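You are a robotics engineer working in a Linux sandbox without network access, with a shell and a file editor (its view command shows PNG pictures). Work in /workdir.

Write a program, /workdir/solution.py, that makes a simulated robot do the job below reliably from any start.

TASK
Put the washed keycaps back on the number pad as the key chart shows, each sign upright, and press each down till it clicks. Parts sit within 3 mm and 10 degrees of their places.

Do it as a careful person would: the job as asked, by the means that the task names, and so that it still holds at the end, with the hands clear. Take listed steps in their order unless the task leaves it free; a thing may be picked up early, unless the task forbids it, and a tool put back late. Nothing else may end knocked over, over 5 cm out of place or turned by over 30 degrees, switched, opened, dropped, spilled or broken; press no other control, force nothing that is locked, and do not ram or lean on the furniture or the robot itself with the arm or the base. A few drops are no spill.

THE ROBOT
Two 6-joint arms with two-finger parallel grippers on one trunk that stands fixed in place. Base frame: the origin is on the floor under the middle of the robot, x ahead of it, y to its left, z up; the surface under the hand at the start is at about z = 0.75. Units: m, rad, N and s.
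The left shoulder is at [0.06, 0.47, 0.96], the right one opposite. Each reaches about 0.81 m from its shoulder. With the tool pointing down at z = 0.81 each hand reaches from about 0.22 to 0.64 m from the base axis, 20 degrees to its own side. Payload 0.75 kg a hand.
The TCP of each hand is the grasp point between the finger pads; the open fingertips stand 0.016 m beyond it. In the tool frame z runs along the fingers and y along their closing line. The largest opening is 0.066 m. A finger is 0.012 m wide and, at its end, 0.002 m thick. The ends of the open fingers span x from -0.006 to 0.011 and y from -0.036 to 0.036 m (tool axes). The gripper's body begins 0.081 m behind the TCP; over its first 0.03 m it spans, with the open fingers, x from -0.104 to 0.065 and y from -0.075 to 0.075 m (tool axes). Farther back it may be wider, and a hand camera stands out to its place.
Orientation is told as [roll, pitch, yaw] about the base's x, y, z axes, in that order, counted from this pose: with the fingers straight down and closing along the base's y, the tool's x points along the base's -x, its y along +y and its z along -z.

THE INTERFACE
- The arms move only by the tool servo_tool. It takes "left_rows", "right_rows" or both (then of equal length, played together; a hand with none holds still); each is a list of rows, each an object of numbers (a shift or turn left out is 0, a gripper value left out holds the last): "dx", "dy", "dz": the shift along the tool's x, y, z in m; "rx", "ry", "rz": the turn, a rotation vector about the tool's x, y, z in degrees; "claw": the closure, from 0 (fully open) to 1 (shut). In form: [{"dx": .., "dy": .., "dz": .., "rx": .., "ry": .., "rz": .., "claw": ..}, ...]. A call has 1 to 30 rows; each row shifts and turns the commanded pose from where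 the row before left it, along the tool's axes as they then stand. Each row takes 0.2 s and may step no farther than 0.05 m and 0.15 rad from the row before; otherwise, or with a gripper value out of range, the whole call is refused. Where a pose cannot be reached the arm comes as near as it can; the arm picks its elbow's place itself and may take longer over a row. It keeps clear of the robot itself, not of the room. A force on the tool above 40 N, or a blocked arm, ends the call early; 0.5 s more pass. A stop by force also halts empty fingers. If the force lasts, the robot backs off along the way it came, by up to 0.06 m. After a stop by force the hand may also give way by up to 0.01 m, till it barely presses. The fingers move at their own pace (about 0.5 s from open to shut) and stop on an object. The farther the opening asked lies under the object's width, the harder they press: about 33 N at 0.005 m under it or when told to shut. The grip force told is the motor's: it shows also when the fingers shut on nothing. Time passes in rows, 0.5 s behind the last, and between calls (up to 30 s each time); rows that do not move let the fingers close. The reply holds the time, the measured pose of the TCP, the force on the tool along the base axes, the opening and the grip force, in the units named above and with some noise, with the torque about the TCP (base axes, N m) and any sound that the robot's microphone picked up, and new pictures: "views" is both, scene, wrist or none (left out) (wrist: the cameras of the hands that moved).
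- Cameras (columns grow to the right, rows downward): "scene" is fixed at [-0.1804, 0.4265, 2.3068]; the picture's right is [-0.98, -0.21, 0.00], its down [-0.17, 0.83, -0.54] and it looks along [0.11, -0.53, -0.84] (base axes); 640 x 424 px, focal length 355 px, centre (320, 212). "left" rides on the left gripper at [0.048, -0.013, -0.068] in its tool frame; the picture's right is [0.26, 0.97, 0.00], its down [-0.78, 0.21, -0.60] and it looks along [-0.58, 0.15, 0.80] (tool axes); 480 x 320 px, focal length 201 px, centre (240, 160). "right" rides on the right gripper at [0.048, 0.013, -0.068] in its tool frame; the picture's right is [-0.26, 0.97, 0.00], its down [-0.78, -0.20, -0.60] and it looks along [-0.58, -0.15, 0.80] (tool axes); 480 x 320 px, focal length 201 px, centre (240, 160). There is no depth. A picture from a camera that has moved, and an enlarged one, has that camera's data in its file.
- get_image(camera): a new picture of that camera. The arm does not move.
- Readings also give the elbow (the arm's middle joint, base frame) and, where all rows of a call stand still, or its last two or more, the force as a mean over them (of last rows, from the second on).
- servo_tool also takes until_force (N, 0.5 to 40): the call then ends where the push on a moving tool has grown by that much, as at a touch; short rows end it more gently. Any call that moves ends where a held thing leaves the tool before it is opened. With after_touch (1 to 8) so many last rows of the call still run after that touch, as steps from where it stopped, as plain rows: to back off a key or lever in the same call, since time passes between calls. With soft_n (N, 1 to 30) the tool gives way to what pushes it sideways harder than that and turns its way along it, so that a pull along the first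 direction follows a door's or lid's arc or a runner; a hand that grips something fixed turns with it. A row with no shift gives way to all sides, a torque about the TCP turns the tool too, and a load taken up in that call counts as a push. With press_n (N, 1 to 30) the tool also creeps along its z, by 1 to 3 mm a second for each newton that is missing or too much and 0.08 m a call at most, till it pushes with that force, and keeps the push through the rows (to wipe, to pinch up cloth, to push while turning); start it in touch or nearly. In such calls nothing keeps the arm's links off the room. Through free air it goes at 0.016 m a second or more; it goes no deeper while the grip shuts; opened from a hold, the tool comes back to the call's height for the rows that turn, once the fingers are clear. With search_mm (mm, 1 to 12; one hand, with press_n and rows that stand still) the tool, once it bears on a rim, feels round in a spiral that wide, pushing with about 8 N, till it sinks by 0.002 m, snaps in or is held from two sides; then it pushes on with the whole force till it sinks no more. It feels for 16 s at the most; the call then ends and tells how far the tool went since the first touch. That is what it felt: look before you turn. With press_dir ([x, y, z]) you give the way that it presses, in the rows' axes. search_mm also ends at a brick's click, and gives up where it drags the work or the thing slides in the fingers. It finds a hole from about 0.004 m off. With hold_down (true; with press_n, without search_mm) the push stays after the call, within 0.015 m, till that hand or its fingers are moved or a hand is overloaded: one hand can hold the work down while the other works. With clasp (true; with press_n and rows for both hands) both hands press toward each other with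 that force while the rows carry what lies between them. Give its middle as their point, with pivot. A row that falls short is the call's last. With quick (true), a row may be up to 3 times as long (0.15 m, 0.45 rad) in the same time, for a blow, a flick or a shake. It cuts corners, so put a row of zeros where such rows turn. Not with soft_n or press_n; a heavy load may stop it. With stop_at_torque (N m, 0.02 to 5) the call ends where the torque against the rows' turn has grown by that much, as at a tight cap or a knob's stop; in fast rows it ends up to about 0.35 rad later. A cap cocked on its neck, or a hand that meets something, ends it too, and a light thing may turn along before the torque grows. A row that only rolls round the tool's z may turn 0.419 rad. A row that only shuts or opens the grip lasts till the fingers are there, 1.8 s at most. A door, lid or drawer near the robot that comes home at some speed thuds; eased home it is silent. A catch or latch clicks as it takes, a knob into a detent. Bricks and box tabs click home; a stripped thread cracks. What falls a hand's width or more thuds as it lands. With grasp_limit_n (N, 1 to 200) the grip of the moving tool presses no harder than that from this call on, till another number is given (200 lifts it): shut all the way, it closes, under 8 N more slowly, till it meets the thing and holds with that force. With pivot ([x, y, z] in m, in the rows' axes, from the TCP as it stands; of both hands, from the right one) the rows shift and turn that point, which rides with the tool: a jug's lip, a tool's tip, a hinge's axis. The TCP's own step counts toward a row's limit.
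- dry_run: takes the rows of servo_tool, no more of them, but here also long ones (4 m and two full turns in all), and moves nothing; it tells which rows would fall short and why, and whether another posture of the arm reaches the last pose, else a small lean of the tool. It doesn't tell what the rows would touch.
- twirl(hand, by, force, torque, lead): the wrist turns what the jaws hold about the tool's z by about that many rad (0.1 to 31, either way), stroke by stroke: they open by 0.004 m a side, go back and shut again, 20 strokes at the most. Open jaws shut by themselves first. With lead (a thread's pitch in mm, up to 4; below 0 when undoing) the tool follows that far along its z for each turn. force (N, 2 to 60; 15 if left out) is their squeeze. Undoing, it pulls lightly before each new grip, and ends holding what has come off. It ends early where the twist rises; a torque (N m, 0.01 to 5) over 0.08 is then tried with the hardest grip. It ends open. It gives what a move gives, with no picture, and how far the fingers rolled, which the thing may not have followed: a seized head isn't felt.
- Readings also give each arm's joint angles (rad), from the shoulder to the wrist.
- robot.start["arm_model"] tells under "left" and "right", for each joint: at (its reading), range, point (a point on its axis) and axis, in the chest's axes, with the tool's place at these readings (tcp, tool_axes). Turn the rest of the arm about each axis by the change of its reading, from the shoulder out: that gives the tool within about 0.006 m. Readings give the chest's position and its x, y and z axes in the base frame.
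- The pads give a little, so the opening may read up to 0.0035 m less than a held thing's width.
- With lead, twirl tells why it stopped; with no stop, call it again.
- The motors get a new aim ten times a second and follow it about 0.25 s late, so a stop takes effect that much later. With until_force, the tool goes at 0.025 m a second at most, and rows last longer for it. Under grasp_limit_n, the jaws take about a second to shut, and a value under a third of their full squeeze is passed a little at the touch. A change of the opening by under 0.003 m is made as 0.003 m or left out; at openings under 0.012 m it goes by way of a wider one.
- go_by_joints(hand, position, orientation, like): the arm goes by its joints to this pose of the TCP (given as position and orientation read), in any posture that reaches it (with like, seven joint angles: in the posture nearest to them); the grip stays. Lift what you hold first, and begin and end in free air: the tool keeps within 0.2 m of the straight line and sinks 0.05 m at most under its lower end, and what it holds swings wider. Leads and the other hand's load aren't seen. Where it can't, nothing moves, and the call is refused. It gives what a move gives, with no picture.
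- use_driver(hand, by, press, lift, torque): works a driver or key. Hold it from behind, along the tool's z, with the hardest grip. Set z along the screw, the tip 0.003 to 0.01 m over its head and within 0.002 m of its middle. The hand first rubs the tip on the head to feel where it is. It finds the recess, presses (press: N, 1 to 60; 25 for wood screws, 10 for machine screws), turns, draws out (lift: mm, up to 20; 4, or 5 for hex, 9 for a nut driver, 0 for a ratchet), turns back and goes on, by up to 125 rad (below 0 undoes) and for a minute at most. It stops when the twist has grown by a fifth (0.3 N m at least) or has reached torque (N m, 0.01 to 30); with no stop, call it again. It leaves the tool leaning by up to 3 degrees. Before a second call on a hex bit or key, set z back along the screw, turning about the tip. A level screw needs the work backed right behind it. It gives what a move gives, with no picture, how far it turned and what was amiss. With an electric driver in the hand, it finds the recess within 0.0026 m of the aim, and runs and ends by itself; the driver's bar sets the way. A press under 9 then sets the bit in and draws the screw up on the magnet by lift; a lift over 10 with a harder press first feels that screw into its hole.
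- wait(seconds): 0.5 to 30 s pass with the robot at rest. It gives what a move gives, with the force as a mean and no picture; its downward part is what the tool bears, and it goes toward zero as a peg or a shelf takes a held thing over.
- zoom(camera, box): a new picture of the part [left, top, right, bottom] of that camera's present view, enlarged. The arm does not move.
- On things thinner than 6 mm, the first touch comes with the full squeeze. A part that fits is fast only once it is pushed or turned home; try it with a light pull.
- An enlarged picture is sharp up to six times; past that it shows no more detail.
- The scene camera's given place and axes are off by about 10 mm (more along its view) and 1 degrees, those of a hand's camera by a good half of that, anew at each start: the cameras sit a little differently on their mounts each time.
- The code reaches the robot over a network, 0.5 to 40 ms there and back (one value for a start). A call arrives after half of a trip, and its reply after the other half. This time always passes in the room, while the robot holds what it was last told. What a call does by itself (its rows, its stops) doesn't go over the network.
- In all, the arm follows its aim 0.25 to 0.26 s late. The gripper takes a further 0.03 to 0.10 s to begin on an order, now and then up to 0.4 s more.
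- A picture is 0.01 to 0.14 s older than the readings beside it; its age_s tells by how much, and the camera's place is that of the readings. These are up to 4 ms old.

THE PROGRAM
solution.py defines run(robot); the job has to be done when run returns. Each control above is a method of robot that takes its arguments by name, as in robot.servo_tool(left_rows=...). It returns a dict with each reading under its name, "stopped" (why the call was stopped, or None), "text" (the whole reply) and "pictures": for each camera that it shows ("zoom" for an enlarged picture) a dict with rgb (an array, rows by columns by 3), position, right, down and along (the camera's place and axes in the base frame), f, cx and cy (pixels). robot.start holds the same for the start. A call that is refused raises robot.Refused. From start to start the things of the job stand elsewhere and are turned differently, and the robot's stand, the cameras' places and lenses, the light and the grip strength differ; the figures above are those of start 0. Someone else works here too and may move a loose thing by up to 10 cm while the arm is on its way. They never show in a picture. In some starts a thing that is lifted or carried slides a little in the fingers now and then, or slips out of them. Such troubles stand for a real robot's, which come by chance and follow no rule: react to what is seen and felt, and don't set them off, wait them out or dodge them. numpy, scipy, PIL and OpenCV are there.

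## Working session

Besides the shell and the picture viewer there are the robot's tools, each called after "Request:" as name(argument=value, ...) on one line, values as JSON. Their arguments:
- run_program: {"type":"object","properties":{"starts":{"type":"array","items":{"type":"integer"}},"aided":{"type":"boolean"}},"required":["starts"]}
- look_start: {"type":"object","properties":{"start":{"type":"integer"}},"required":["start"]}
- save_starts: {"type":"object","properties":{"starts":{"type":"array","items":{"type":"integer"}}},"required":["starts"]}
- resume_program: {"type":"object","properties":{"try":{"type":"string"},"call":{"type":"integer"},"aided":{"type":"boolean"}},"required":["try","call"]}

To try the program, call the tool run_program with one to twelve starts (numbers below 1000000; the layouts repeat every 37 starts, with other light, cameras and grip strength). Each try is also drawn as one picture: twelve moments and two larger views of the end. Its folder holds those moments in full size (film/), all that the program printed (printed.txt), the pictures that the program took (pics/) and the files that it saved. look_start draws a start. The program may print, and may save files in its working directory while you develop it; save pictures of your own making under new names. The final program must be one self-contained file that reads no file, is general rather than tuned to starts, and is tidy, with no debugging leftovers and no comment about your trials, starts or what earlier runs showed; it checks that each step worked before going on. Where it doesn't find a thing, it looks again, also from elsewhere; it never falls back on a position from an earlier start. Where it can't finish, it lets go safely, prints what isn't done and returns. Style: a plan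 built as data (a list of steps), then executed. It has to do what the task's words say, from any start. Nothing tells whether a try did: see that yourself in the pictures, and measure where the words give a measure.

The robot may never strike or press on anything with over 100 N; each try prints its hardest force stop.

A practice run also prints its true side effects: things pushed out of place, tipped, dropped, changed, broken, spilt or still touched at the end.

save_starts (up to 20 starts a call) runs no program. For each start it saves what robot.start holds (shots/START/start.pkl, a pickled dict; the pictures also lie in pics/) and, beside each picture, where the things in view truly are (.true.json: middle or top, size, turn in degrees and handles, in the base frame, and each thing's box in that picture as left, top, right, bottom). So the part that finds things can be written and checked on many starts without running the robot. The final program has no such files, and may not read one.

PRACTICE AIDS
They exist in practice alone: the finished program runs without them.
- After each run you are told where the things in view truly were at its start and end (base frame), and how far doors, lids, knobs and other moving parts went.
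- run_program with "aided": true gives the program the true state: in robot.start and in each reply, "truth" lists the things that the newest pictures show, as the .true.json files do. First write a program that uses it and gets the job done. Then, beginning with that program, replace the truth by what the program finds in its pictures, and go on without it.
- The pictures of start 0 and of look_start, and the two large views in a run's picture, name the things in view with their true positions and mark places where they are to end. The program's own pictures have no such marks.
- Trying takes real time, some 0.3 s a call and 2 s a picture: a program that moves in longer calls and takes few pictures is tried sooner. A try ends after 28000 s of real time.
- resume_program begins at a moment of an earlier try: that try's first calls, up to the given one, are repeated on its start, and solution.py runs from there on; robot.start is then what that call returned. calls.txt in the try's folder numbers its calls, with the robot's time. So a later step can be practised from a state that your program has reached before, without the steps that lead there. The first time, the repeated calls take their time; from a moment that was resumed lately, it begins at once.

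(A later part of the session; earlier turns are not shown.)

```bash
cd /workdir; cat src/p6_job.py
```

```text
# ---------------------------------------------------------------- the steps

CAP_TOP_Z = BOARD_Z + CAP_HEIGHT
# Where to look for the pad, and for the chart and the caps as seen from the pad (x ahead, y outward).
PAD_SEARCH = [(0.47, 0), (0.38, 0), (0.56, 0), (0.47, -0.15), (0.47, 0.15), (0.35, -0.25), (0.35, 0.25)]
CHART_SEARCH = [(0.26, 0.04), (0.26, -0.04), (0.26, 0.16), (0.26, -0.16), (0.18, 0), (0.34, 0)]
CAP_SEARCH = [(-0.15, 0.25), (0.05, 0.25), (-0.17, 0.38), (-0.17, 0.1), (0.03, 0.38), (0.03, 0.1), (-0.26, 0.28),
              (0.15, 0.36), (0.1, 0), (-0.06, 0.5)]
MOST_SETBACKS, PATIENCE = 5, 3600  # how often a step is tried, and for how many seconds the work goes on


class Job:
    """The steps of the job. Each checks its result and raises a Setback if that is not as it should be."""

    def __init__(self, robot):
        self.arms = {side: Arm(robot, side) for side in ("right", "left")}
        self.busy = self.arms["right"]  # the arm that has moved last
        self.desk = Desk()
        self.worker, self.workplace = None, None  # the side that seats the caps, and where the pad lies for that
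        self.blue = np.zeros((0, 2), np.float32)
        self.unread = []  # where something was seen that may be a cap
        self.setbacks = collections.Counter()
        self.attempt = None  # the arm, the cap and the grip of the last pick
        self.checked = False

    def use(self, side):
        for arm in self.arms.values():
            if arm.side != side:
                arm.park()
        self.busy = self.arms[side]
        return self.busy

    def nearer_side(self, point):
        return min(SHOULDER, key=lambda side: length(point - SHOULDER[side]))

    def view(self, side, point, distance, swing=0.0, least_slope=15 * DEG):
        arm = self.use(side)
        arm.travel(arm.view_of(point, distance, swing, least_slope), FULL_OPENING)
        return arm.look()

    # ------------------------------------------------------------ finding things

    def sight_bare_pad(self, side, places):
        """The first sight (arm, picture, pose) of the whole pad when looking at these places."""
        arm = self.arms[side]
        for point in places:
            for swing in (0, -0.4):
                picture = self.view(side, point, 0.33, swing)
                arm.learn_mount(picture)
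                pad, marks = find_bare_pad(picture), stem_marks(picture)
                if pad is not None:
                    return arm, picture, pad
                if len(marks) < 4:
                    break
                point = np.median(picture.at_height(marks, PAD_Z), axis=0)
        raise Setback("the number pad is not in sight")

    def get_bearings(self):
        """Find the pad, and learn from it how the arms and cameras truly stand."""
        places, sights = [np.array([x, y, PAD_Z]) for x, y in PAD_SEARCH], []
        for side, arm in self.arms.items():
            sights.append(self.sight_bare_pad(side, places))
            places.insert(0, np.array([*sights[-1][2][:2, 3], PAD_Z]))
            for distance, swing, slope in ((0.26, 0, 15), (0.26, -0.6, 15), (0.25, 0.4, 35)):
                picture = self.view(side, places[0], distance, swing, slope * DEG)
                arm.learn_mount(picture)
                pad = find_bare_pad(picture)
                if pad is not None:
                    sights.append((arm, picture, pad))
            if not arm.shifts:
                raise Setback(f"the {side} camera does not show its fingertips")
        self.desk.pad = self.desk.home = learn_bias(sights)
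        if self.desk.pad is None:
            raise Setback("the views of the number pad disagree")

    def study_chart(self):
        desk = self.desk
        for (ahead, outward), side in itertools.product(CHART_SEARCH, self.arms):
            arm = self.arms[side]
            point = desk.home[:3, 3] + (ahead, -outward * arm.inward, 0.09)
            for swing in (-0.3, -0.5):
                picture = self.view(side, point, 0.45, swing, 60 * DEG)
                cells = chart_cells(picture)
                if len(cells) < 4:
                    break
                ray = picture.rays(np.vstack(cells)[:, 0].mean(axis=0))
                point = picture.pose[:3, 3] + ray / length(ray) * length(point - picture.pose[:3, 3])
                chart = read_chart(picture) or read_chart(arm.look(point, 1.7))
                if chart:
                    desk.chart, desk.chart_face = chart
                    return
        raise Setback("the key chart cannot be read")

    def before_chart(self, points):
        return carry(inverse(self.desk.chart_face), points)[..., 2] > 0

    def note_board(self, picture):
        points = board_points(picture)
        points = np.vstack([self.blue, points[self.before_chart(points), :2]]).astype(np.float32)
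        if len(points) > 2:
            self.blue = cv2.convexHull(points)[:, 0]
            (x, y), size, angle = cv2.minAreaRect(self.blue)
            self.desk.board = level(x, y, BOARD_Z, angle * DEG), np.array(size) / 2

    def scan(self, point, swing=0.0):
        """Look at a part of the desk and note the caps there that are not where they were last seen."""
        desk, close_ups = self.desk, []
        picture = self.view(self.nearer_side(point), point, 0.28, swing)
        if self.workplace is None:
            self.note_board(picture)
        if desk.board is None:
            return

        def is_new(mark):
            return all(outside(picture.at_height(picture.project(mark), pose[2, 3] - 5 * MM), pose, half_size(sign))
                       > 6 * MM for pose, sign in desk.loose_caps())

        marks = cap_marks(picture, np.array([*point[:2], CAP_TOP_Z - 5 * MM]),
                          carry(desk.board[0], box_corners(desk.board[1], 0, 0))[:4, :2],
                          desk.seated_caps(fit_pad(picture, desk.pad, desk.seated)[0]))
        marks = [mark for mark in marks if self.before_chart(mark) and picture.pixel_size(mark) < 2.2 * MM]
        for mark in itertools.islice(filter(is_new, sorted(marks, key=lambda mark: outside(mark, *desk.board))), 14):
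            on_pad = desk.on_pad(frame(mark))
            top = picture.at_height(picture.project(mark), CAP_TOP_Z + 20 * MM * on_pad)
            seen_in, inland = picture, outside(top, *desk.board) < -25 * MM
            reading = inland and read_sign(picture, frame(top), 22 * MM, desk.seated.values(), 0.94)
            if not reading:
                seen_in = self.close_up(picture, top, close_ups)
                reading = read_cap(seen_in, top, 22 * MM, desk.seated.values())
            if reading and abs(reading[1][2, 3] - top[2]) < 35 * MM:
                sign, pose = reading
                desk.caps[sign] = settled(frame(seen_in.at_height(seen_in.project(pose[:3, 3]), top[2]), pose[:3, :3]))
            if is_new(mark) and self.workplace is not None and outside(top, *desk.board) < 0:
                desk.note_fallen(seen_in, frame(top))
            if is_new(mark) and not on_pad:
                self.unread.append(top)

    def close_up(self, picture, point, earlier):
        """An enlarged picture of a point in the present view; one of the earlier ones if that shows it."""
        around = point + box_corners((30 * MM, 30 * MM), 0, 0)
        fitting = [close_up for close_up in earlier if close_up.shows(around).all()]
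        if not fitting:
            earlier.append(self.busy.look(point, float(np.clip(picture.pixel_size(point) / (0.4 * MM), 2, 6))))
        return (fitting or earlier)[-1]

    def lookouts(self):
        """Where and from which side to look for caps: at likely places, and closer at whatever could not be read."""
        desk, swing, visited = self.desk, (0, -0.5, 0.5)[self.setbacks.total() % 3], []
        self.unread.clear()
        for index in range(0, len(CAP_SEARCH), 2):
            for side, (ahead, outward) in itertools.product(SHOULDER, CAP_SEARCH[index:index + 2]):
                yield np.array([*desk.home[:2, 3] + (ahead, -outward * self.arms[side].inward), CAP_TOP_Z]), swing
            for _ in range(2):
                known = visited + [cap[:3, 3] for cap in desk.caps.values()]
                marks = [mark for mark in self.unread if outside(mark, *desk.board) < 20 * MM * (1 + index)
                         and all(length(mark - place) > 40 * MM for place in known)]
                if marks:
                    visited.append(min(marks, key=lambda mark: outside(mark, *desk.board)))
                    yield from ((visited[-1], swing + more) for more in (0.5, -0.5))

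    def survey(self):
        """Look over the desk till all loose caps are found, or one that has fallen over.

        The first four looks also show the board.
        """
        desk = self.desk
        for count, (point, swing) in enumerate(self.lookouts()):
            if (desk.fallen() or not desk.missing()) and (count >= 4 or self.workplace is not None):
                break
            self.scan(point, swing)
        if desk.board is None:
            raise Setback("the board is not in sight")

    def inspect(self, arm, guess):
        """Note the cap that a close look shows near a pose."""
        picture = arm.look(guess[:3, 3], 2.5)
        reading = read_cap(picture, guess[:3, 3], 25 * MM, self.desk.seated.values())
        if reading:
            self.desk.caps[reading[0]] = reading[1]
        else:
            self.desk.note_fallen(picture, guess)

    def find_pad(self):
        """Find the pad anew, by its stems or by the sign of a seated cap."""
        desk = self.desk
        places = [desk.pad[:3, 3]] + [np.array([x, y, PAD_Z]) for x, y in PAD_SEARCH]
        if not desk.seated:
            desk.pad = flat(self.sight_bare_pad(self.nearer_side(places[0]), places)[2])
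            return
        for point, swing in itertools.product(places, (0, -0.6)):
            side = self.nearer_side(point)
            picture = self.view(side, point, 0.26, swing)
            for guess in self.likely_pads(side, picture, point):
                pad, cells = fit_pad(picture, flat(guess), desk.seated)
                if len(cells) >= 9 and cells & set(desk.seated):
                    desk.pad = flat(pad)
                    return
        raise Setback("the number pad is not in sight")

    def likely_pads(self, side, picture, point):
        """Poses that the pad may have: its last one, and those that fit the stems or the signs around a point."""
        desk = self.desk
        yield from (pad for pad in (desk.pad, find_bare_pad(picture)) if pad is not None)
        around = point[:2] + box_corners((0.2, 0.2), 0, 0)[:4, :2]
        marks = cap_marks(picture, np.array([*point[:2], PAD_Z + SEATED_TOP]), around)
        for mark in sorted(marks, key=lambda mark: length(mark - point))[:10]:
            reading = read_sign(self.arms[side].look(mark, 3), frame(mark), 22 * MM)
            if reading and reading[0] in desk.seated.values():
                yield level(*reading[1][:2, 3], mark[2], yaw_of(reading[1])) @ inverse(
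                    seat_of(np.eye(4), desk.chart.index(reading[0])))

    def see_pad(self, arm, slack):
        """Refine the pad's pose, which should be right within the slack, from where the hand is.

        Tells whether the picture bore it out; a small correction needs less to be seen than a large one.
        """
        desk, rough = self.desk, slack > 5 * MM
        pad, cells = fit_pad(arm.look(), flat(desk.pad) if rough else desk.pad, desk.seated, shift_slack=slack)
        if len(cells) < (3 if rough else 1) or length((pad - desk.pad)[:2, 3]) > slack + 4 * MM:
            return False
        desk.pad = pad
        return True

    def hover(self, arm, over, opening=None):
        """Bring the hand over a place on the pad, and as high as it takes to see the pad from there."""
        for height in (40 * MM, 65 * MM, 100 * MM):
            arm.travel(over(height), opening)
            if self.see_pad(arm, 12 * MM):
                return
        raise Setback("the number pad is not where it was")

    def see_held(self, arm):
        """Check that the cap is still in the hand, and measure how it sits there."""
        sign = arm.holds
        if arm.opening < CAP_HEIGHT - 4 * MM:
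            arm.holds = None
            raise Setback(f"cap {sign} has slipped out of the hand")
        picture = arm.look(carry(arm.pose, arm.held[:3, 3]), 2.5)
        for lean in (0, 15, -15, 30, -30):
            swing = frame((0, 0, FINGERTIP - 4 * MM), about_y(lean * DEG)) @ frame((0, 0, 4 * MM - FINGERTIP))
            cap = fit_cap(picture, sign, arm.pose @ swing @ arm.held, 10 * MM, 6 * DEG)
            if cap is not None:
                arm.held = inverse(arm.pose) @ cap
                return
        raise Setback(f"cap {sign} cannot be made out in the hand")

    # ------------------------------------------------------------ moving caps

    def descend(self, arm, goal):
        """Lower the open fingers around something, and make up for a stop too high or too low."""
        if length((arm.pose - goal)[:2, 3]) > 3 * MM:
            arm.move(raised(goal, 14 * MM), stride=6 * MM)
        arm.move(goal, stride=6 * MM)
        if abs(arm.pose[2, 3] - goal[2, 3]) > 2.5 * MM:
            arm.move(goal, stride=6 * MM, touching=True)
        if arm.pose[2, 3] - goal[2, 3] > 5 * MM:
            raise Setback("the fingers have met something on their way down")

    def grasp(self, arm, sign, cap, grip, tolerance):
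        """Close the fingers on a cap and lift it; it has to be as wide as expected, within the tolerance."""
        self.attempt = arm.side, sign, grip.tobytes()
        self.descend(arm, flat(cap) @ grip)
        arm.grip(0)
        if abs(arm.opening - width_in(sign, grip)) > tolerance:
            raise Setback(f"the fingers have missed cap {sign}")
        arm.holds, arm.hold, arm.held = sign, grip, inverse(grip)
        arm.rise()

    def pick(self, arm, sign, grip):
        desk = self.desk
        self.attempt = arm.side, sign, grip.tobytes()
        cost = desk.grip_cost(arm.side, sign, grip)
        arm.travel(raised(flat(desk.caps[sign]) @ grip, 50 * MM), opening_for(sign, grip, PICK_PLAY))
        self.inspect(arm, desk.caps.pop(sign))
        if sign not in desk.caps or desk.grip_cost(arm.side, sign, grip) > cost + 8:
            raise Setback(f"cap {sign} is not where it was")
        arm.move(raised(flat(desk.caps[sign]) @ grip, 17 * MM), stride=0.012, opening=desk.finger_room(sign, grip)[1])
        cap = fit_cap(arm.look(desk.caps[sign][:3, 3], 2.5), sign, desk.caps.pop(sign), 8 * MM)
        if cap is None:
            raise Setback(f"cap {sign} is not where it was")
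        self.grasp(arm, sign, cap, grip, 4 * MM)

    def put(self, arm, spot):
        """Set the held cap down at a pose, let go and rise."""
        sign, goal = arm.holds, spot @ arm.hold
        corners = carry(goal @ arm.held, box_corners(half_size(sign), -CAP_HEIGHT, 0))
< truncated lines 289-342 >
...  if self.desk.fallen():
                self.roll(self.desk.fallen()[0])
        if self.desk.fallen():
            raise Setback("a fallen cap does not come upright")

    def fetch(self, sign):
        """Bring a cap to where the worker can take it straight to its stem."""
        desk = self.desk
        if sign not in desk.caps:
            self.survey()
            self.turn_up()
        for _ in range(4):
            if sign not in desk.caps:
                raise Setback(f"cap {sign} is not in sight")
            if desk.seating_grip(self.worker, sign) is not None:
                return
            self.shift(sign)
        raise Setback(f"cap {sign} cannot be brought within reach")

    # ------------------------------------------------------------ seating caps

    def thread(self, arm, cell):
        """Lower the held cap onto its stem; tells whether the stem has entered it."""
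        def over(height):
            return seat_of(self.desk.pad, cell) @ frame(UP * height) @ inverse(arm.held)

        def offset(slack):
            self.see_pad(arm, slack)
            return (inverse(seat_of(self.desk.pad, cell)) @ arm.pose @ arm.held)[:3, 3]

        self.hover(arm, over)
        self.see_held(arm)
        aside, depth = abs(arm.held[0, 3]), FINGERTIP - arm.held[2, 3]
        if arm.held[2, 2] > -math.cos(12 * DEG) or aside > 7 * MM or depth < 3 * MM:
            raise Setback(f"cap {arm.holds} sits askew in the hand")
        arm.move(over(20 * MM), stride=8 * MM)
        self.see_held(arm)
        offset(3 * MM)
        for _ in range(3):
            arm.move(over(10 * MM), stride=6 * MM)
            if length(offset(2 * MM)[:2]) < 2.2 * MM:
                break
        arm.move(over(-0.5 * MM), stride=3 * MM, touching=True)
        left = offset(2 * MM)
        return length(left[:2]) < 3.2 * MM and left[2] < 6 * MM

    def push_home(self, arm):
        """Push harder by steps till a click is heard."""
        for force in (7, 6, 6, 6):
            if arm.last_sound == "click" or arm.load > 28:
                break
            arm.push(force)

    def seat(self, sign):
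        desk, arm = self.desk, self.use(self.worker)
        cell = desk.chart.index(sign)
        self.pick(arm, sign, desk.seating_grip(self.worker, sign))
        arm.heard.clear()
        self.checked = False
        if not any(self.thread(arm, cell) for _ in range(3)):
            raise Setback(f"cap {sign} does not go onto its stem")
        self.push_home(arm)
        desk.seated[cell] = sign
        arm.release(CAP_WIDTH + 2 * PAD_PLAY)
        if arm.last_sound == "click":
            desk.clicked.add(cell)
        else:
            self.press(cell)

    def take_hold(self, arm, cell, grip):
        """Grip a bare stem, or the cap on it as that stands."""
        desk, twist = self.desk, 0.0
        sign = desk.seated.get(cell)

        def over(height):
            return flat(desk.top_of(desk.pad, cell)) @ level(0, 0, height, twist) @ grip

        self.hover(arm, over, opening_for(sign, grip, PAD_PLAY))
        if sign and cell not in desk.clicked:
            seat = seat_of(desk.pad, cell)
            reading = read_cap(arm.look(seat[:3, 3], 3), seat[:3, 3], 8 * MM)
            if not reading or reading[0] != sign:
                raise Setback(f"cap {desk.seated.pop(cell)} is not on its stem")
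            twist = wrap(yaw_of(reading[1]) - yaw_of(seat))
        arm.move(over(14 * MM), stride=0.01)
        self.see_pad(arm, 3 * MM)
        self.descend(arm, over(0))
        arm.heard.clear()
        arm.grip(0)
        self.checked = False

    def set_straight(self, arm, cell, grip):
        """Turn the gripped cap upright on its stem and push it home."""
        self.see_pad(arm, 3 * MM)
        arm.move(flat(seat_of(self.desk.pad, cell)) @ grip, stride=3 * MM, touching=True)
        self.push_home(arm)

    def press(self, cell):
        """Press a cap that is on its stem but has not been heard to click, or does not look right."""
        desk = self.desk
        cost, side, grip = desk.way_to_press(cell)
        if cost == math.inf:
            raise Setback(f"cap {desk.seated[cell]} cannot be reached")
        arm = self.use(side)
        self.take_hold(arm, cell, grip)
        self.set_straight(arm, cell, grip)
        arm.release(CAP_WIDTH + 2 * PAD_PLAY)
        self.see_pad(arm, 12 * MM)
        if arm.last_sound == "pop" or not desk.sits_right(arm.look(seat_of(desk.pad, cell)[:3, 3], 3), cell):
            raise Setback(f"cap {desk.seated[cell]} does not stay down")
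        desk.clicked.add(cell)

    # ------------------------------------------------------------ moving the pad

    def choose_workplace(self):
        places = {side: self.desk.workplace(side) for side in SHOULDER if self.worker in (None, side)}
        self.worker = min(places, key=lambda side: places[side][0])
        self.workplace = places[self.worker][1]

    def clear_way(self):
        """Move the caps that lie between the pad and its workplace."""
        desk = self.desk
        for _ in range(3):
            self.turn_up()
            while desk.in_the_way(self.workplace):
                self.shift(desk.in_the_way(self.workplace)[0])
            self.scan(np.array([*self.workplace[:2, 3], CAP_TOP_Z]))
            if not desk.in_the_way(self.workplace):
                return
        raise Setback("the pad's way is not clear")

    def slide(self, goal):
        """Slide the pad over the board, holding it by a stem or by a seated cap."""
        desk = self.desk
        if is_near(desk.pad, goal, 10 * MM, 5 * DEG):
            return
        cost, side, cell, grip = desk.handle(goal)
        if cost == math.inf:
            if is_near(desk.pad, goal, 50 * MM, 30 * DEG):
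                raise Setback("the number pad cannot be reached")
            self.slide(between(desk.pad, goal, 0.5))
            return self.slide(goal)
        arm = self.use(side)
        self.take_hold(arm, cell, grip)
        self.drag(arm, cell, grip, goal)
        arm.release(opening_for(desk.seated.get(cell), grip, PAD_PLAY))
        if arm.last_sound == "pop":
            desk.clicked.discard(cell)
        self.hover(arm, functools.partial(raised, raised(arm.pose, -40 * MM)))

    def drag(self, arm, cell, grip, goal):
        """Lead the gripped pad to a pose in short legs. A bare stem gives too little hold to turn the pad."""
        desk, start = self.desk, arm.pose
        way, outward = (goal - desk.pad)[:2, 3], wrist_of(arm.side, start)[:2]
        spin = wrap(yaw_of(goal) - yaw_of(desk.pad)) * (cell in desk.seated)
        legs = math.ceil(max(length(way) / (45 * MM), abs(spin) / (6 * DEG), 1))
        # The soft arm trails its load, and rises when it pulls toward its shoulder.
        heading = way / max(length(way), MM)
        lead = np.array([*(5 * MM * heading), 5 * MM * min(heading @ outward / length(outward), 0)])
        for leg in range(legs):
            pad, hand = flat(desk.pad), arm.pose
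            onward = level(*between(pad, goal, 1 / (legs - leg))[:3, 3], yaw_of(pad) + spin / legs)
            x, y, _ = carry(onward @ inverse(pad), hand[:3, 3])
            arm.move(frame((x, y, start[2, 3]) + lead, about_z(spin * (leg + 1) / legs) @ start[:3, :3]),
                     stride=8 * MM, touching=True)
            desk.pad = arm.pose @ inverse(hand) @ desk.pad
            in_sight = self.see_pad(arm, 12 * MM)
            if arm.opening < 3 * MM:
                raise Setback("the fingers have lost the pad")
            if arm.last_sound == "pop" and cell in desk.seated:
                if not in_sight:
                    arm.holds, arm.hold, arm.held = desk.seated.pop(cell), grip, inverse(grip)
                    desk.clicked.discard(cell)
                    raise Setback(f"cap {arm.holds} has come off its stem")
                self.set_straight(arm, cell, grip)

    def fetch_pad(self):
        """Slide the pad to its workplace, which is chosen anew if the pad has turned on the way."""
        self.slide(self.workplace)
        if not is_near(self.desk.pad, self.workplace, 20 * MM, 5 * DEG):
            self.choose_workplace()
        if not self.pad_at(self.workplace):
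            raise Setback("the number pad has not come to its workplace")

    def return_pad(self):
        self.slide(self.desk.home)
        if not self.pad_at(self.desk.home):
            raise Setback("the number pad has not come back to its place")

    def pad_at(self, place):
        return is_near(self.desk.pad, place, 20 * MM, 10 * DEG)

    # ------------------------------------------------------------ the whole

    def check(self):
        """Look at the seated caps; one that does not sit right has to be pressed or seated again."""
        desk = self.desk
        doubtful = set() if self.checked else set(desk.seated)
        for swing in (0, -0.6, 0.5):
            if not doubtful:
                break
            point = carry(desk.pad, STEMS[list(doubtful)].mean(axis=0))
            arm = self.use(self.nearer_side(point))
            arm.travel(arm.view_of(point, 0.25, swing), FULL_OPENING)
            if not self.see_pad(arm, 20 * MM):
                raise Setback("the number pad is not where it was")
            for cell in (cell for cell in sorted(doubtful) if cell in doubtful):
                picture = arm.look(seat_of(desk.pad, cell)[:3, 3], 3)
                doubtful -= {other for other in doubtful if desk.sits_right(picture, other)}
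        desk.clicked -= doubtful
        if doubtful:
            raise Setback(f"these caps do not look right: {' '.join(desk.seated[cell] for cell in doubtful)}")
        self.checked = True

    def worth_trying(self, subject):
        in_time = subject == "home" or self.busy.reply["clock"] < PATIENCE
        return in_time and self.setbacks[subject] < MOST_SETBACKS

    def rank(self, sign):
        """Caps that lie on the pad come first, then those near the worker, and last the lost or troublesome ones."""
        cap = self.desk.caps.get(sign)
        if cap is None:
            return 3, 0
        group = 2 if self.setbacks[sign] > 2 else 0 if self.desk.on_pad(cap) else 1
        return group, length(cap[:3, 3] - SHOULDER[self.worker])

    def plan(self):
        """The steps that are left, each as its subject, its action and the action's arguments."""
        desk = self.desk
        if self.workplace is None:
            steps = ([("bearings", self.get_bearings)] * (desk.home is None)
                     + [("chart", self.study_chart)] * (desk.chart is None)
                     + [("board", self.survey), ("board", self.choose_workplace)])
            return steps if self.worth_trying(steps[0][0]) else []
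        loose = [sign for sign in desk.chart if sign not in desk.seated.values() and self.worth_trying(sign)]
        loose.sort(key=self.rank)
        unpressed = [cell for cell, sign in desk.seated.items() if cell not in desk.clicked and self.worth_trying(sign)]
        steps = [(desk.seated[cell], self.press, cell) for cell in unpressed]
        steps += [(sign, action, sign) for sign in loose for action in (self.fetch, self.seat)]
        if (loose or any(desk.way_to_press(cell)[0] > 12 for cell in unpressed)) and not self.pad_at(self.workplace):
            steps = [("way", self.clear_way), ("way", self.fetch_pad)] + steps
        if desk.fallen() and self.worth_trying("fallen"):
            steps = [("fallen", self.turn_up)] + steps
        away = steps or not self.pad_at(desk.home)
        if steps or not self.checked:
            steps = steps + [("check", self.check)]
        if away and self.worth_trying("home"):
            steps = steps + [("home", self.return_pad), ("check", self.check)]
        return [step for step in steps if self.worth_trying(step[0])]

    def let_go(self):
        """Set down what the hands hold on a free place, and lift them clear."""
        for arm in self.arms.values():
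            if arm.holds and arm.opening > CAP_HEIGHT - 4 * MM:
                arm.rise()
                arm.regain_aim()
                way = self.desk.way_to_put(arm.holds, arm.pose @ arm.held, [(0, arm.side, arm.hold)],
                                           self.worker, self.workplace)
                if way is None:
                    raise Setback(f"there is no free place for cap {arm.holds}")
                self.carry_to(arm, way[2])
                self.put(arm, way[2])
            elif arm.pose[2, 3] < TRAVEL_Z - 10 * MM:
                arm.release(min(max(arm.opening, CAP_WIDTH) + 2 * PAD_PLAY * (arm.opening < CAP_WIDTH + MM), FULL_OPENING))
            arm.holds = None
            arm.regain_aim()

    def recovery(self, subject):
        """The steps after a setback: free the hands, and look again at the pad and at where it happened."""
        self.setbacks[subject] += 1
        self.desk.failed[self.attempt] += 1
        steps = [self.let_go] * 3
        if self.desk.home is not None:
            steps += [self.find_pad]
        if self.workplace is not None:
            steps += [functools.partial(self.look_around, self.busy.pose)]
        return [("recovery", step) for step in steps]

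    def look_around(self, place):
        """Look at a place, and if a cap is still missing then, at the pad as well."""
        desk = self.desk
        for pose, swing in ((place, 0), (desk.pad, 0.5), (desk.pad, -0.5)):
            self.scan(np.array([*pose[:2, 3], CAP_TOP_Z]), swing)
            if desk.fallen() or not desk.missing():
                break

    def undone(self):
        desk = self.desk
        if desk.chart is None:
            return ["no cap is on the pad, as the pad or the key chart was not made out"]
        faults = [f"cap {sign} is not pressed home" if cell in desk.seated else f"cap {sign} is not on its stem"
                  for cell, sign in enumerate(desk.chart) if cell not in desk.clicked]
        return faults + ["the pad is not back in its place"] * (not is_near(desk.pad, desk.home, 40 * MM, 25 * DEG))


def is_near(pose, goal, distance, angle):
    return length((pose - goal)[:2, 3]) < distance and abs(wrap(yaw_of(pose) - yaw_of(goal))) < angle


def execute(job, steps, robot):
    """Carry out steps; gives the subject of the one that failed, or None."""
    for subject, action, *arguments in steps:
        try:
            action(*arguments)
        except (Setback, robot.Refused) as setback:
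            print(f"Setback: {setback}.")
            return subject
    return None


def run(robot):
    job = Job(robot)
    while steps := job.plan():
        subject = execute(job, steps, robot)
        for step in job.recovery(subject) if subject else ():
            execute(job, [step], robot)
    for step in [("hands", job.let_go)] + [("hands", arm.park) for arm in job.arms.values()]:
        execute(job, [step], robot)
    faults = job.undone()
    print("Not done: " + "; ".join(faults) + "." if faults else "All caps are on their stems and pressed home.")
```

```bash
cd /workdir; sed -n 285,345p src/p6_job.py; sed -n 290,388p runs/019_start33/trace.txt | cut -c1-200
```

```text
    def put(self, arm, spot):
        """Set the held cap down at a pose, let go and rise."""
        sign, goal = arm.holds, spot @ arm.hold
        corners = carry(goal @ arm.held, box_corners(half_size(sign), -CAP_HEIGHT, 0))
        goal = frame((*(spot[:3, 3] - corners.mean(axis=0))[:2], BOARD_Z - corners[:, 2].min())) @ goal
        arm.move(raised(goal, 12 * MM), stride=0.012)
        arm.move(raised(goal, -2 * MM), stride=5 * MM, touching=True)
        if arm.pose[2, 3] - goal[2, 3] > 12 * MM:
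            self.desk.caps[FALLEN[0]] = spot
            raise Setback(f"the place for cap {sign} is not free")
        arm.release(opening_for(sign, arm.hold, 6 * MM))
        cap = spot if sign in FALLEN else fit_cap(arm.look(spot[:3, 3], 2.5), sign, spot, 15 * MM)
        if cap is None:
            raise Setback(f"cap {sign} is not where it was set down")
        self.desk.caps[sign] = flat(cap)

    def carry_to(self, arm, spot):
        goal = spot @ arm.hold
        arm.travel(raised(goal, TRAVEL_Z - goal[2, 3]))

    def shift(self, sign):
        """Move a cap off the pad's way and toward the arm that seats it."""
        desk = self.desk
        way = desk.way_to_put(sign, desk.caps[sign], desk.ways_to_grip(sign), self.worker, self.workplace)
        if way is None:
            raise Setback(f"cap {sign} cannot be reached")
        side, grip, spot = way
        arm = self.use(side)
        self.pick(arm, sign, grip)
        self.carry_to(arm, spot)
        self.see_held(arm)
        self.put(arm, spot)

    def roll(self, name):
        """Roll a fallen cap onto its next face, or else bring it to where that can be done."""
        desk = self.desk
        cost, side, grip = desk.ways_to_grip(name, GRIPS[::2])[0]
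        if cost == math.inf:
            raise Setback(f"the cap {name} cannot be reached")
        arm = self.use(side)
        arm.travel(raised(desk.caps[name] @ grip, 50 * MM), FULL_OPENING)
        self.inspect(arm, desk.caps.pop(name))
        if name not in desk.caps:
            return
        grip, hold = desk.way_to_roll(side, name)
        way = desk.way_to_put(name, desk.caps[name], [(0, side, hold)], side, self.workplace)
        if way is None:
            raise Setback(f"there is no free place for the cap {name}")
        arm.travel(raised(desk.caps[name] @ grip, 17 * MM), desk.finger_room(name, grip)[1])
        self.grasp(arm, name, desk.caps.pop(name), grip, 9 * MM)
        arm.hold = hold
        self.carry_to(arm, way[2])
        self.put(arm, way[2])

    def turn_up(self):
        """Roll the caps that have fallen over till their signs can be read."""
        for _ in range(6):
            if self.desk.fallen():
                self.roll(self.desk.fallen()[0])
        if self.desk.fallen():
            raise Setback("a fallen cap does not come upright")
 600 seat 0
 601 .pick r 0 <0,0,8,y0,t0>
 608 ..desc [ 0.4 -0.5  1.  -0.2 -0.  -0.2] 0.534
 610 .thread r 15
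 612 ..pad [-1.3  0.9  0.5 -0.4  0.6  0.1] [ 0.5 -1.2 37.5  0.1 -0.7  0.1]
 613 ..held [ 0.4 -0.1  2.2 -0.3  0.6 -0.3] 0.0213
 615 ..held [ 0.  -0.   0.1  0.1 -0.1 -0. ] 0.0213
 616 ..pad [ 0.  -0.3  0.3  0.5 -0.6  0.1] [-0.1  0.6 20.4 -0.7  0.4  0.2]
 618 ..pad [ 0.2 -0.1 -0.2  0.  -0.   0. ] [-0.3  0.2 10.2 -0.4 -0.   0.2]
 620 ..pad [-0.  0.  0. -0. -0. -0.] [-0.8 -0.3  0.3 -0.3  0.  -0.3]
 620 .-> True load 5.7
 621 ..HEARD snap None
 624 shift 4
 625 .pick l 4 <0,0,8,y0,t0>
 630 ..desc [ 0.   0.3  0.8  0.   0.1 -0. ] 0.432
 634 .held [ 0.1 -0.4  0.6 -0.2 -0.1  0.1] 0.0213
 634 .put l <314,13,772,y-90,t0>
 640 seat 4
 641 .pick r 4 <0,0,8,y0,t0>
 648 ..desc [-1.2 -0.6 -1.2  0.1 -0.1  0. ] 0.542
 650 .thread r 6
 652 ..pad [ 0.5  0.4 -0.7  0.  -0.2 -0.1] [-0.6 -0.9 41.2 -0.3  0.   0.1]
 653 ..held [ 2.1 -0.1 -0.6 -0.4 -0.8  0.3] 0.0209
 655 ..held [ 0.  -0.   0.   0.1  0.1 -0.2] 0.0209
 656 ..pad [-0.1 -0.2 -0.1 -0.   0.   0.1] [-0.1 -0.1 18.8 -0.1  0.1 -0.6]
 658 ..pad [ 0.3  0.   0.2  0.   0.  -0. ] [ 0.8 -0.3  9.  -0.4 -0.2 -0.2]
 660 ..pad [-0.2 -0.2 -0.3 -0.   0.1  0. ] [-0.4  0.3  0.6 -0.  -0.   0. ]
 660 .-> True load 6.6
 661 ..HEARD snap None
 664 shift -
 665 .pick l - <-0,-2,8,y90,t10>
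 670 ..desc [ 1.1  0.6  0.5 -0.1  0.  -0.2] 0.534
 674 .held [ 0.2  0.7  1.4 -0.2 -0.   0.2] 0.0213
 674 .put l <324,3,772,y-90,t0>
 680 seat -
 681 .pick r - <0,0,8,y0,t0>
 687 ..desc [ 0.2 -0.3 -0.2 -0.  -0.1  0.2] 0.537
 689 .thread r 12
 691 ..pad [ 0.  -0.1  0.7  0.1 -0.1 -0.2] [-1.4  0.8 38.3 -0.1  0.3 -0.1]
 692 ..held [ 0.8 -0.1  1.   0.  -0.2 -0.1] 0.0213
 694 ..held [-0.   0.  -0.1 -0.1 -0.  -0. ] 0.0213
 695 ..pad [ 0.3 -0.4 -0.5 -0.1  0.1  0. ] [ 0.6  0.9 19.9 -0.2 -0.2  0. ]
 697 ..pad [ 0.1 -0.2  0.2  0.1  0.   0. ] [ 0.2  1.4  9.5 -0.2 -0.1  0. ]
 698 ..HEARD snap None
 699 ..pad [ 0.4 -0.2 -0.4 -0.1 -0.  -0. ] [-0.3  0.3  0.1  0.   0.1  0. ]
 699 .-> True load 5.0
 702 shift 2
 702 .pick r 2 <0,2,8,y-90,t10>
 704 ..caps 1 missing ['2'] {'with i': '<351,-103,791,y0,t0>'}
 704 ..SETBACK cap 2 is not where it was
 704 find_pad
 706 scan [353. -99. 772.] 0
 708 caps 1 missing ['2'] {'with i': '<351,-103,791,y0,t0>'}
 708 roll with its sign hidden
 710 .caps 0 missing ['2'] {}
 710 survey
 710 .scan [343. 240. 772.] -0.500
 716 .caps 0 missing ['2'] {}
 716 .scan [543. 240. 772.] -0.500
 723 .caps 0 missing ['2'] {}
 723 .scan [ 343. -260.  772.] -0.500
 727 .caps 1 missing ['2'] {'with i': '<365,-96,778,y172,t0>'}
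 727 roll with its sign hidden
 729 .caps 1 missing ['2'] {'with i': '<358,-103,791,y180,t0>'}
 734 .desc [ 1.9 -2.7 -4.2  0.5  0.1  0.2] 0.417
 736 .HEARD pop None
 737 .put r <345,-247,772,y120,t0>
 742 roll with its sign hidden
 744 .caps 1 missing [] {}
 744 seat 2
 744 .pick r 2 <0,0,8,y0,t0>
 750 ..desc [ 0.7  2.1  0.2 -0.1  0.1  0.5] 0.362
 752 .thread r 10
 755 ..pad [ 8.1 -6.  -0.  -1.3  0.8 -0. ] [-8.7  4.5 37.1  1.  -1.  -0.3]
 756 ..held [-0.3 -0.2  1.9  2.3  0.8 -0.4] 0.0213
 758 ..held [-0.1  0.1  0.2  0.1 -0.2  0.2] 0.0213
 759 ..pad [-0.3 -0.2 -0.5 -0.3  0.3  0. ] [ 0.8 -0.5 18.1  0.2 -0.5  0.3]
 761 ..pad [ 0.3  0.6 -0.2  1.1 -1.2  0.2] [ 0.8 -0.8  9.  -1.1  1.  -0.1]
 763 ..pad [ 0.1 -0.4 -0.  -0.1  0.3  0.1] [-0.5  0.3  0.3  0.  -0.1 -0.2]
 763 .-> True load 5.3
 765 ..HEARD snap None
 768 check
 770 .pad [-7.9  6.   0.7  0.8 -0.1 -0.2] 
 778 .pad [ 2.5  1.2  0.5  0.2 -0.1  0. ] 
 779 slide <493,-10,777,y-90,t0>
 779 .take_hold r 14 <-0,-2,8,y90,t10>
 781 ..pad [ 0.6 -2.3  0.4 -0.1 -0.3  0. ] 
 783 ..pad [-0.  -0.2 -0.4  0.1 -0.   0. ] 
 784 ..desc [ 1.   0.8  1.5 -0.3  0.1 -0.1] 0.4
 785 .drag r 14 <-0,-2,8,y90,t10> <493,-10,777,y-90,t0>
 787 ..pad [-0.6 -0.6  1.6  0.8  0.8 -0.1] 
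 789 ..pad [-0.   0.1  0.1  0.3  0.1  0.1] 
 791 ..pad [ 0.  -0.1 -0.1  0.  -0.3 -0.1] 
 793 ..pad [ 0.1  0.1 -0.2 -0.1  0.   0. ] 
 798 .pad [ 0.1  0.5 -0.1 -0.1  0.  -0.1] 
 798 slid <494,-8,774,y-90,t0>
 798 check
 800 .pad [-3.6 -0.4  2.  -0.2  0.5 -0. ] 
 806 .pad [ 2.4  2.2 -0.5  0.3 -0.4  0. ] 
```

```bash
cd /workdir; cat src/p0_head.py src/p4_arm.py
```

```text
"""Put the washed keycaps back on the number pad as the key chart shows."""
import collections
import functools
import itertools
import math
import re

import cv2
import numpy as np
from scipy.optimize import least_squares
from scipy.spatial.transform import Rotation

MM = 0.001
DEG = math.pi / 180
UP = np.array([0.0, 0.0, 1.0])

# The arms: shoulders, link lengths and the hand's tool frame when it points straight down.
SHOULDER = {"left": np.array([0.06, 0.47, 0.96]), "right": np.array([0.06, -0.47, 0.96])}
UPPER_ARM, ELBOW_BEND = math.hypot(0.05955, 0.3), math.atan2(0.05955, 0.3)
FOREARM, HAND = 0.3, 0.1998
TOOL_DOWN = np.diag([-1.0, 1.0, -1.0])
FINGERTIP = 16 * MM
FULL_OPENING = 66 * MM
EASY_STRETCH, FULL_STRETCH = 0.56, 0.59  # from the shoulder to the wrist
TRAVEL_Z = 0.838
GRIP_DEPTH = 8 * MM  # of the fingertips below the top of what they grip
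PICK_PLAY, PAD_PLAY = 8 * MM, 4 * MM  # between an open finger and a loose cap, or a seated one
HAND_CORNERS = MM * np.array([*itertools.product((-104, 65), (-35, 35), (-81, -111)),
                              *itertools.product((-35, 35), (-75, 75), (-81, -111)),
                              *itertools.product((-26, 26), (-59, 59), [-45]),
                              *itertools.product((-6, 11), (-24, 24), [16])])
STAND_EDGE, STAND_TOP, COLUMN_RADIUS = 0.177, 0.85, 0.11  # the slab and the columns that carry the arms
STIFFNESS = np.array([265.0, 227.0])  # of the shoulder and the elbow, in N m per rad
# Friction leaves each joint this far off its aim after it has turned up, and after it has turned down.
# That holds with the wrist 0.4 m out from the shoulder, and grows by so much for each metre more.
LAG = np.array([[-2, -12, -7, 0, -4, -4], [2, 24, 8, 2, 4, 3]]) / 1000
LAG_GROWTH = np.array([[0, 31, -25, 0, 22, 0], [12, 89, -25, 0, 24, 0]]) / 1000

# The things. A cap's frame lies in the middle of its top, with y toward the top of its sign.
# The pad's frame lies in the middle of its stems, with y toward the top row.
BOARD_Z = 0.756
CAP_WIDTH, CAP_HEIGHT, ROUNDING, PITCH = 22 * MM, 16 * MM, 1.6 * MM, 33 * MM
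PAD_Z = BOARD_Z + 20.8 * MM
STEM_TOP, SEATED_TOP = 4.2 * MM, 13 * MM
PAD_MIDDLE, PAD_HALF = np.array([0, 8, -7.5]) * MM, np.array([75, 98]) * MM  # of its plate's top
CELLS = [(column, row) for row in range(4) for column in range(3)] + [(3, 0), (3, 1.5), (3, 3.5), (0.5, 4), (2, 4)]
STEMS = np.array([[(column - 1.5) * PITCH, (2 - row) * PITCH, 0.0] for column, row in CELLS])
# A cap that has fallen over goes by one of these two names till it is upright again. Its frame
# lies in the middle of its uppermost face, with x toward the side that has to be rolled up.
FALLEN = ("with its sign hidden", "of two keys' length with its sign hidden")
LONG_CAPS = {"0": (1, 0), "+": (0, 1), "ENT": (0, 1), FALLEN[1]: (0, 1)}

CHART_PITCH, CHART_SIGN_SCALE = 50 * MM, 1.36
CHART_EDGES = (-0.31, 0.13)  # of the sheet, from the middle of its keys

# ---------------------------------------------------------------- an arm

class Setback(Exception):
    """A step did not work out."""


class Arm:
    """One arm with its hand camera. Poses are where the hand truly is, as far as the camera has shown it."""

    def __init__(self, robot, side):
        self.robot, self.side = robot, side
        self.inward = 1 if side == "right" else -1  # the sense of y toward the other arm
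        self.bias = np.zeros(6)  # the true joint angles less the read ones
        self.lag = LAG.copy()
        self.heard = []
        self.holds, self.hold, self.held = None, None, None  # a cap's sign, the grip on it and its pose in the hand
        self.take(robot.start)
        self.aim, self.adrift = self.read_pose, False
        self.drawn_mount = inverse(self.read_pose) @ self.camera_pose(robot.start["pictures"][side])
        self.mount, self.shifts = self.drawn_mount, []

    @staticmethod
    def camera_pose(data):
        axes = np.array([data["right"], data["down"], data["along"]]).T
        return frame(data["position"], Rotation.from_matrix(axes).as_matrix())

    def take(self, reply):
        self.reply = reply
        rotation = Rotation.from_euler("xyz", reply[f"{self.side}_orientation"]).as_matrix() @ TOOL_DOWN
        self.read_pose = frame(reply[f"{self.side}_position"], rotation)
        self.read_joints = joints_for(self.side, self.read_pose)
        self.opening = reply[f"{self.side}_gripper_width"]
        self.load = reply[f"{self.side}_ft_force"][2]
        self.heard += re.findall(r"click|pop", str(reply.get("heard", "")).replace("snap", "click"))

    @property
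    def pose(self):
        return tool_pose(self.side, self.read_joints + self.bias)

    @property
    def last_sound(self):
        return self.heard[-1] if self.heard else None

    def lag_at(self, pose):
        return self.lag + LAG_GROWTH * (length(wrist_of(self.side, pose)[:2]) - 0.4)

    def picture_from(self, data):
        self.read_pose = self.camera_pose(data) @ inverse(self.drawn_mount)
        self.read_joints = joints_for(self.side, self.read_pose)
        picture = Picture(data, self.pose @ self.mount)
        picture.joints = self.read_joints
        return picture

    def look(self, point=None, zoom=1):
        """A new picture: the whole view, or the part around a point, enlarged."""
        if point is None:
            return self.picture_from(self.robot.get_image(camera=self.side)["pictures"][self.side])
        whole = Picture(self.robot.start["pictures"][self.side], self.pose @ self.mount)
        half = np.round(whole.size / zoom / 2)
        middle = np.clip(np.round(whole.project(point)), half, whole.size - half)
        box = [int(edge) for edge in (*(middle - half), *(middle + half))]
        return self.picture_from(self.robot.zoom(camera=self.side, box=box)["pictures"]["zoom"])

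    def view_of(self, point, distance, swing=0.0, least_slope=15 * DEG):
        """A pose within easy reach from which the camera sees the point just ahead of the fingertips."""
        away, eye = point - SHOULDER[self.side], self.mount[:3, 3]
        sight = np.array([16 * MM, 0, FINGERTIP]) - eye
        for slope in np.arange(least_slope, 76 * DEG, 5 * DEG):
            rotation = (about_z(math.atan2(away[1], away[0]) + swing * self.inward) @ TOOL_DOWN
                        @ about_y(math.atan2(-sight[0], sight[2]) - slope))
            pose = frame(point - rotation @ (eye + sight * distance / length(sight)), rotation)
            if stretch(self.side, pose) < EASY_STRETCH - 0.02:
                break
        return pose

    def servo(self, rows):
        self.take(self.robot.servo_tool(**{f"{self.side}_rows": rows}))
        if self.reply["stopped"] or "short by" in self.reply["text"]:
            self.aim, self.adrift = self.read_pose, True
            raise Setback(f"the {self.side} arm did not get through ({self.reply['stopped'] or 'out of reach'})")

    def play(self, aims, opening=None):
        """Lead the motors' aim through these joint angles."""
        rows, poses, pose = [], [], self.aim
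        for joints in aims:
            goal = tool_pose(self.side, joints)
            shift, spin = goal[:3, 3] - pose[:3, 3], turn_of(pose[:3, :3].T @ goal[:3, :3])
            count = max(1, math.ceil(length(shift) / 0.048), math.ceil(length(spin) / 0.145))
            for _ in range(count):
                step = np.concatenate([pose[:3, :3].T @ shift, spin]) / count
                values = (*step[:3], *np.degrees(step[3:]))
                rows.append(dict(zip(("dx", "dy", "dz", "rx", "ry", "rz"), map(float, values))))
                pose = pose @ nudge(step)
                poses.append(pose)
        if opening is not None:
            rows[0]["claw"] = float(1 - opening / FULL_OPENING)
        for first in range(0, len(rows), 30):
            self.aim = poses[first:first + 30][-1]
            self.servo(rows[first:first + 30])

    def move(self, goal, stride=0.03, opening=None, touching=False):
        """Move straight to a pose, aiming each joint beyond its place by what friction will hold it back."""
        start, first = self.pose, self.read_joints
        last = joints_for(self.side, goal) - self.bias
        count = max(1, math.ceil(length(goal[:3, 3] - start[:3, 3]) / stride),
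                    math.ceil(np.abs(last - first).max() / 0.12))
        slack = first - joints_for(self.side, self.aim)
        lag, way, anchor, aims = self.lag_at(goal), np.zeros(6), first, []
        for share in np.arange(1, count + 1) / count:
            joints = first + share * (last - first)
            straight = frame(start[:3, 3] + share * (goal[:3, 3] - start[:3, 3]),
                             tool_pose(self.side, joints + self.bias)[:3, :3])
            if stretch(self.side, straight) < 0.6:
                joints = joints + wrap(joints_for(self.side, straight) - self.bias - joints)
            turning = np.abs(joints - anchor) > 0.0012
            way = np.where(turning, np.sign(joints - anchor), way)
            anchor = np.where(turning, joints, anchor)
            slack = np.where(way > 0, lag[0], np.where(way < 0, lag[1], slack))
            aims += [joints - slack] if aims else [first - slack, joints - slack]
        self.play(aims + aims[-1:], opening)
        found = np.clip(self.read_joints - aims[-1], -0.06, 0.06)
        for row, sense in enumerate((1, -1)):
            turned = (way == sense) & (sense * (self.read_joints - first) > 0.004) & (not touching)
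            self.lag[row] += 0.2 * turned * (found - lag[row])

    def rise(self):
        if self.pose[2, 3] < TRAVEL_Z - 10 * MM:
            self.move(raised(self.pose, TRAVEL_Z - self.pose[2, 3]), stride=0.015)

    def travel(self, goal, opening=None):
        """Go to a pose by a way that passes over everything on the board."""
        self.rise()
        if goal[2, 3] < TRAVEL_Z - 10 * MM:
            self.move(raised(goal, TRAVEL_Z - goal[2, 3]), opening=opening)
        self.move(goal, opening=opening)

    def park(self):
        place = frame((0.3, -0.37 * self.inward, 0.94), TOOL_DOWN)
        if length(self.pose[:3, 3] - place[:3, 3]) > 0.04:
            self.travel(place)

    def push(self, force):
        """Add to the push straight down, by the torque of the shoulder and the elbow alone."""
        joints = joints_for(self.side, self.aim)
        reach = length((self.read_pose[:3, 3] - SHOULDER[self.side])[:2])
        levers = np.array([reach, reach - UPPER_ARM * math.sin(self.read_joints[1] + ELBOW_BEND)])
        step = np.array([0, *(force * levers / STIFFNESS), 0, 0, 0])
        self.play([joints + step / 2, joints + step])

    def relax(self):
        """Stay in place without pushing or pulling."""
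        self.play([self.read_joints - self.lag_at(self.pose).mean(axis=0)])

    def grip(self, opening):
        self.servo([{"claw": float(1 - opening / FULL_OPENING)}])

    def release(self, opening):
        self.relax()
        self.grip(opening)
        self.holds = None
        self.rise()

    def regain_aim(self):
        """In free air, give the motors a known aim again after a move that was cut short."""
        if self.adrift:
            goal = raised(self.read_pose, 10 * MM)
            self.take(self.robot.go_by_joints(hand=self.side, position=goal[:3, 3].tolist(),
                                              orientation=self.reply[f"{self.side}_orientation"]))
            self.aim, self.adrift = goal, False

    def learn_mount(self, picture):
        """Set the camera's place on the hand from where its pictures show the open fingertips."""
        picture.pose = self.drawn_mount
        shift = fingertip_shift(picture, self.opening)
        if shift is not None:
            self.shifts.append(shift)
            self.mount = frame(-np.median(self.shifts, axis=0)) @ self.drawn_mount
        picture.pose = self.pose @ self.mount


def learn_bias(sights):
    """Set the joints' bias so that all sights (arm, picture, pad) show one pad, level on the board.

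    Gives the pad's pose, or None if the sights don't agree.
    """
    arms = list(dict.fromkeys(arm for arm, _, _ in sights))
    x, y, _ = sights[0][2][:3, 3]
    slack = np.array([2 * MM, 2 * MM, MM, 0.3 * DEG, 0.3 * DEG, 0.5 * DEG])

    def errors(values):
        biases = dict(zip(arms, values[3:].reshape(-1, 6)))
        pad = level(values[0], values[1], PAD_Z, values[2])
        gaps = [inverse(pad) @ tool_pose(arm.side, picture.joints + biases[arm]) @ arm.mount
                @ inverse(picture.pose) @ seen for arm, picture, seen in sights]
        return np.concatenate([values[3:] / (2 * DEG)] + [step_of(gap) / slack for gap in gaps])

    first = np.concatenate([(x, y, yaw_of(sights[0][2]))] + [arm.bias for arm in arms])
    values = least_squares(errors, first, loss="soft_l1", f_scale=2, x_scale=0.01).x
    if np.abs(errors(values)).max() > 6:
        return None
    for arm, bias in zip(arms, values[3:].reshape(-1, 6)):
        arm.bias = bias
    return level(values[0], values[1], PAD_Z, values[2])
```

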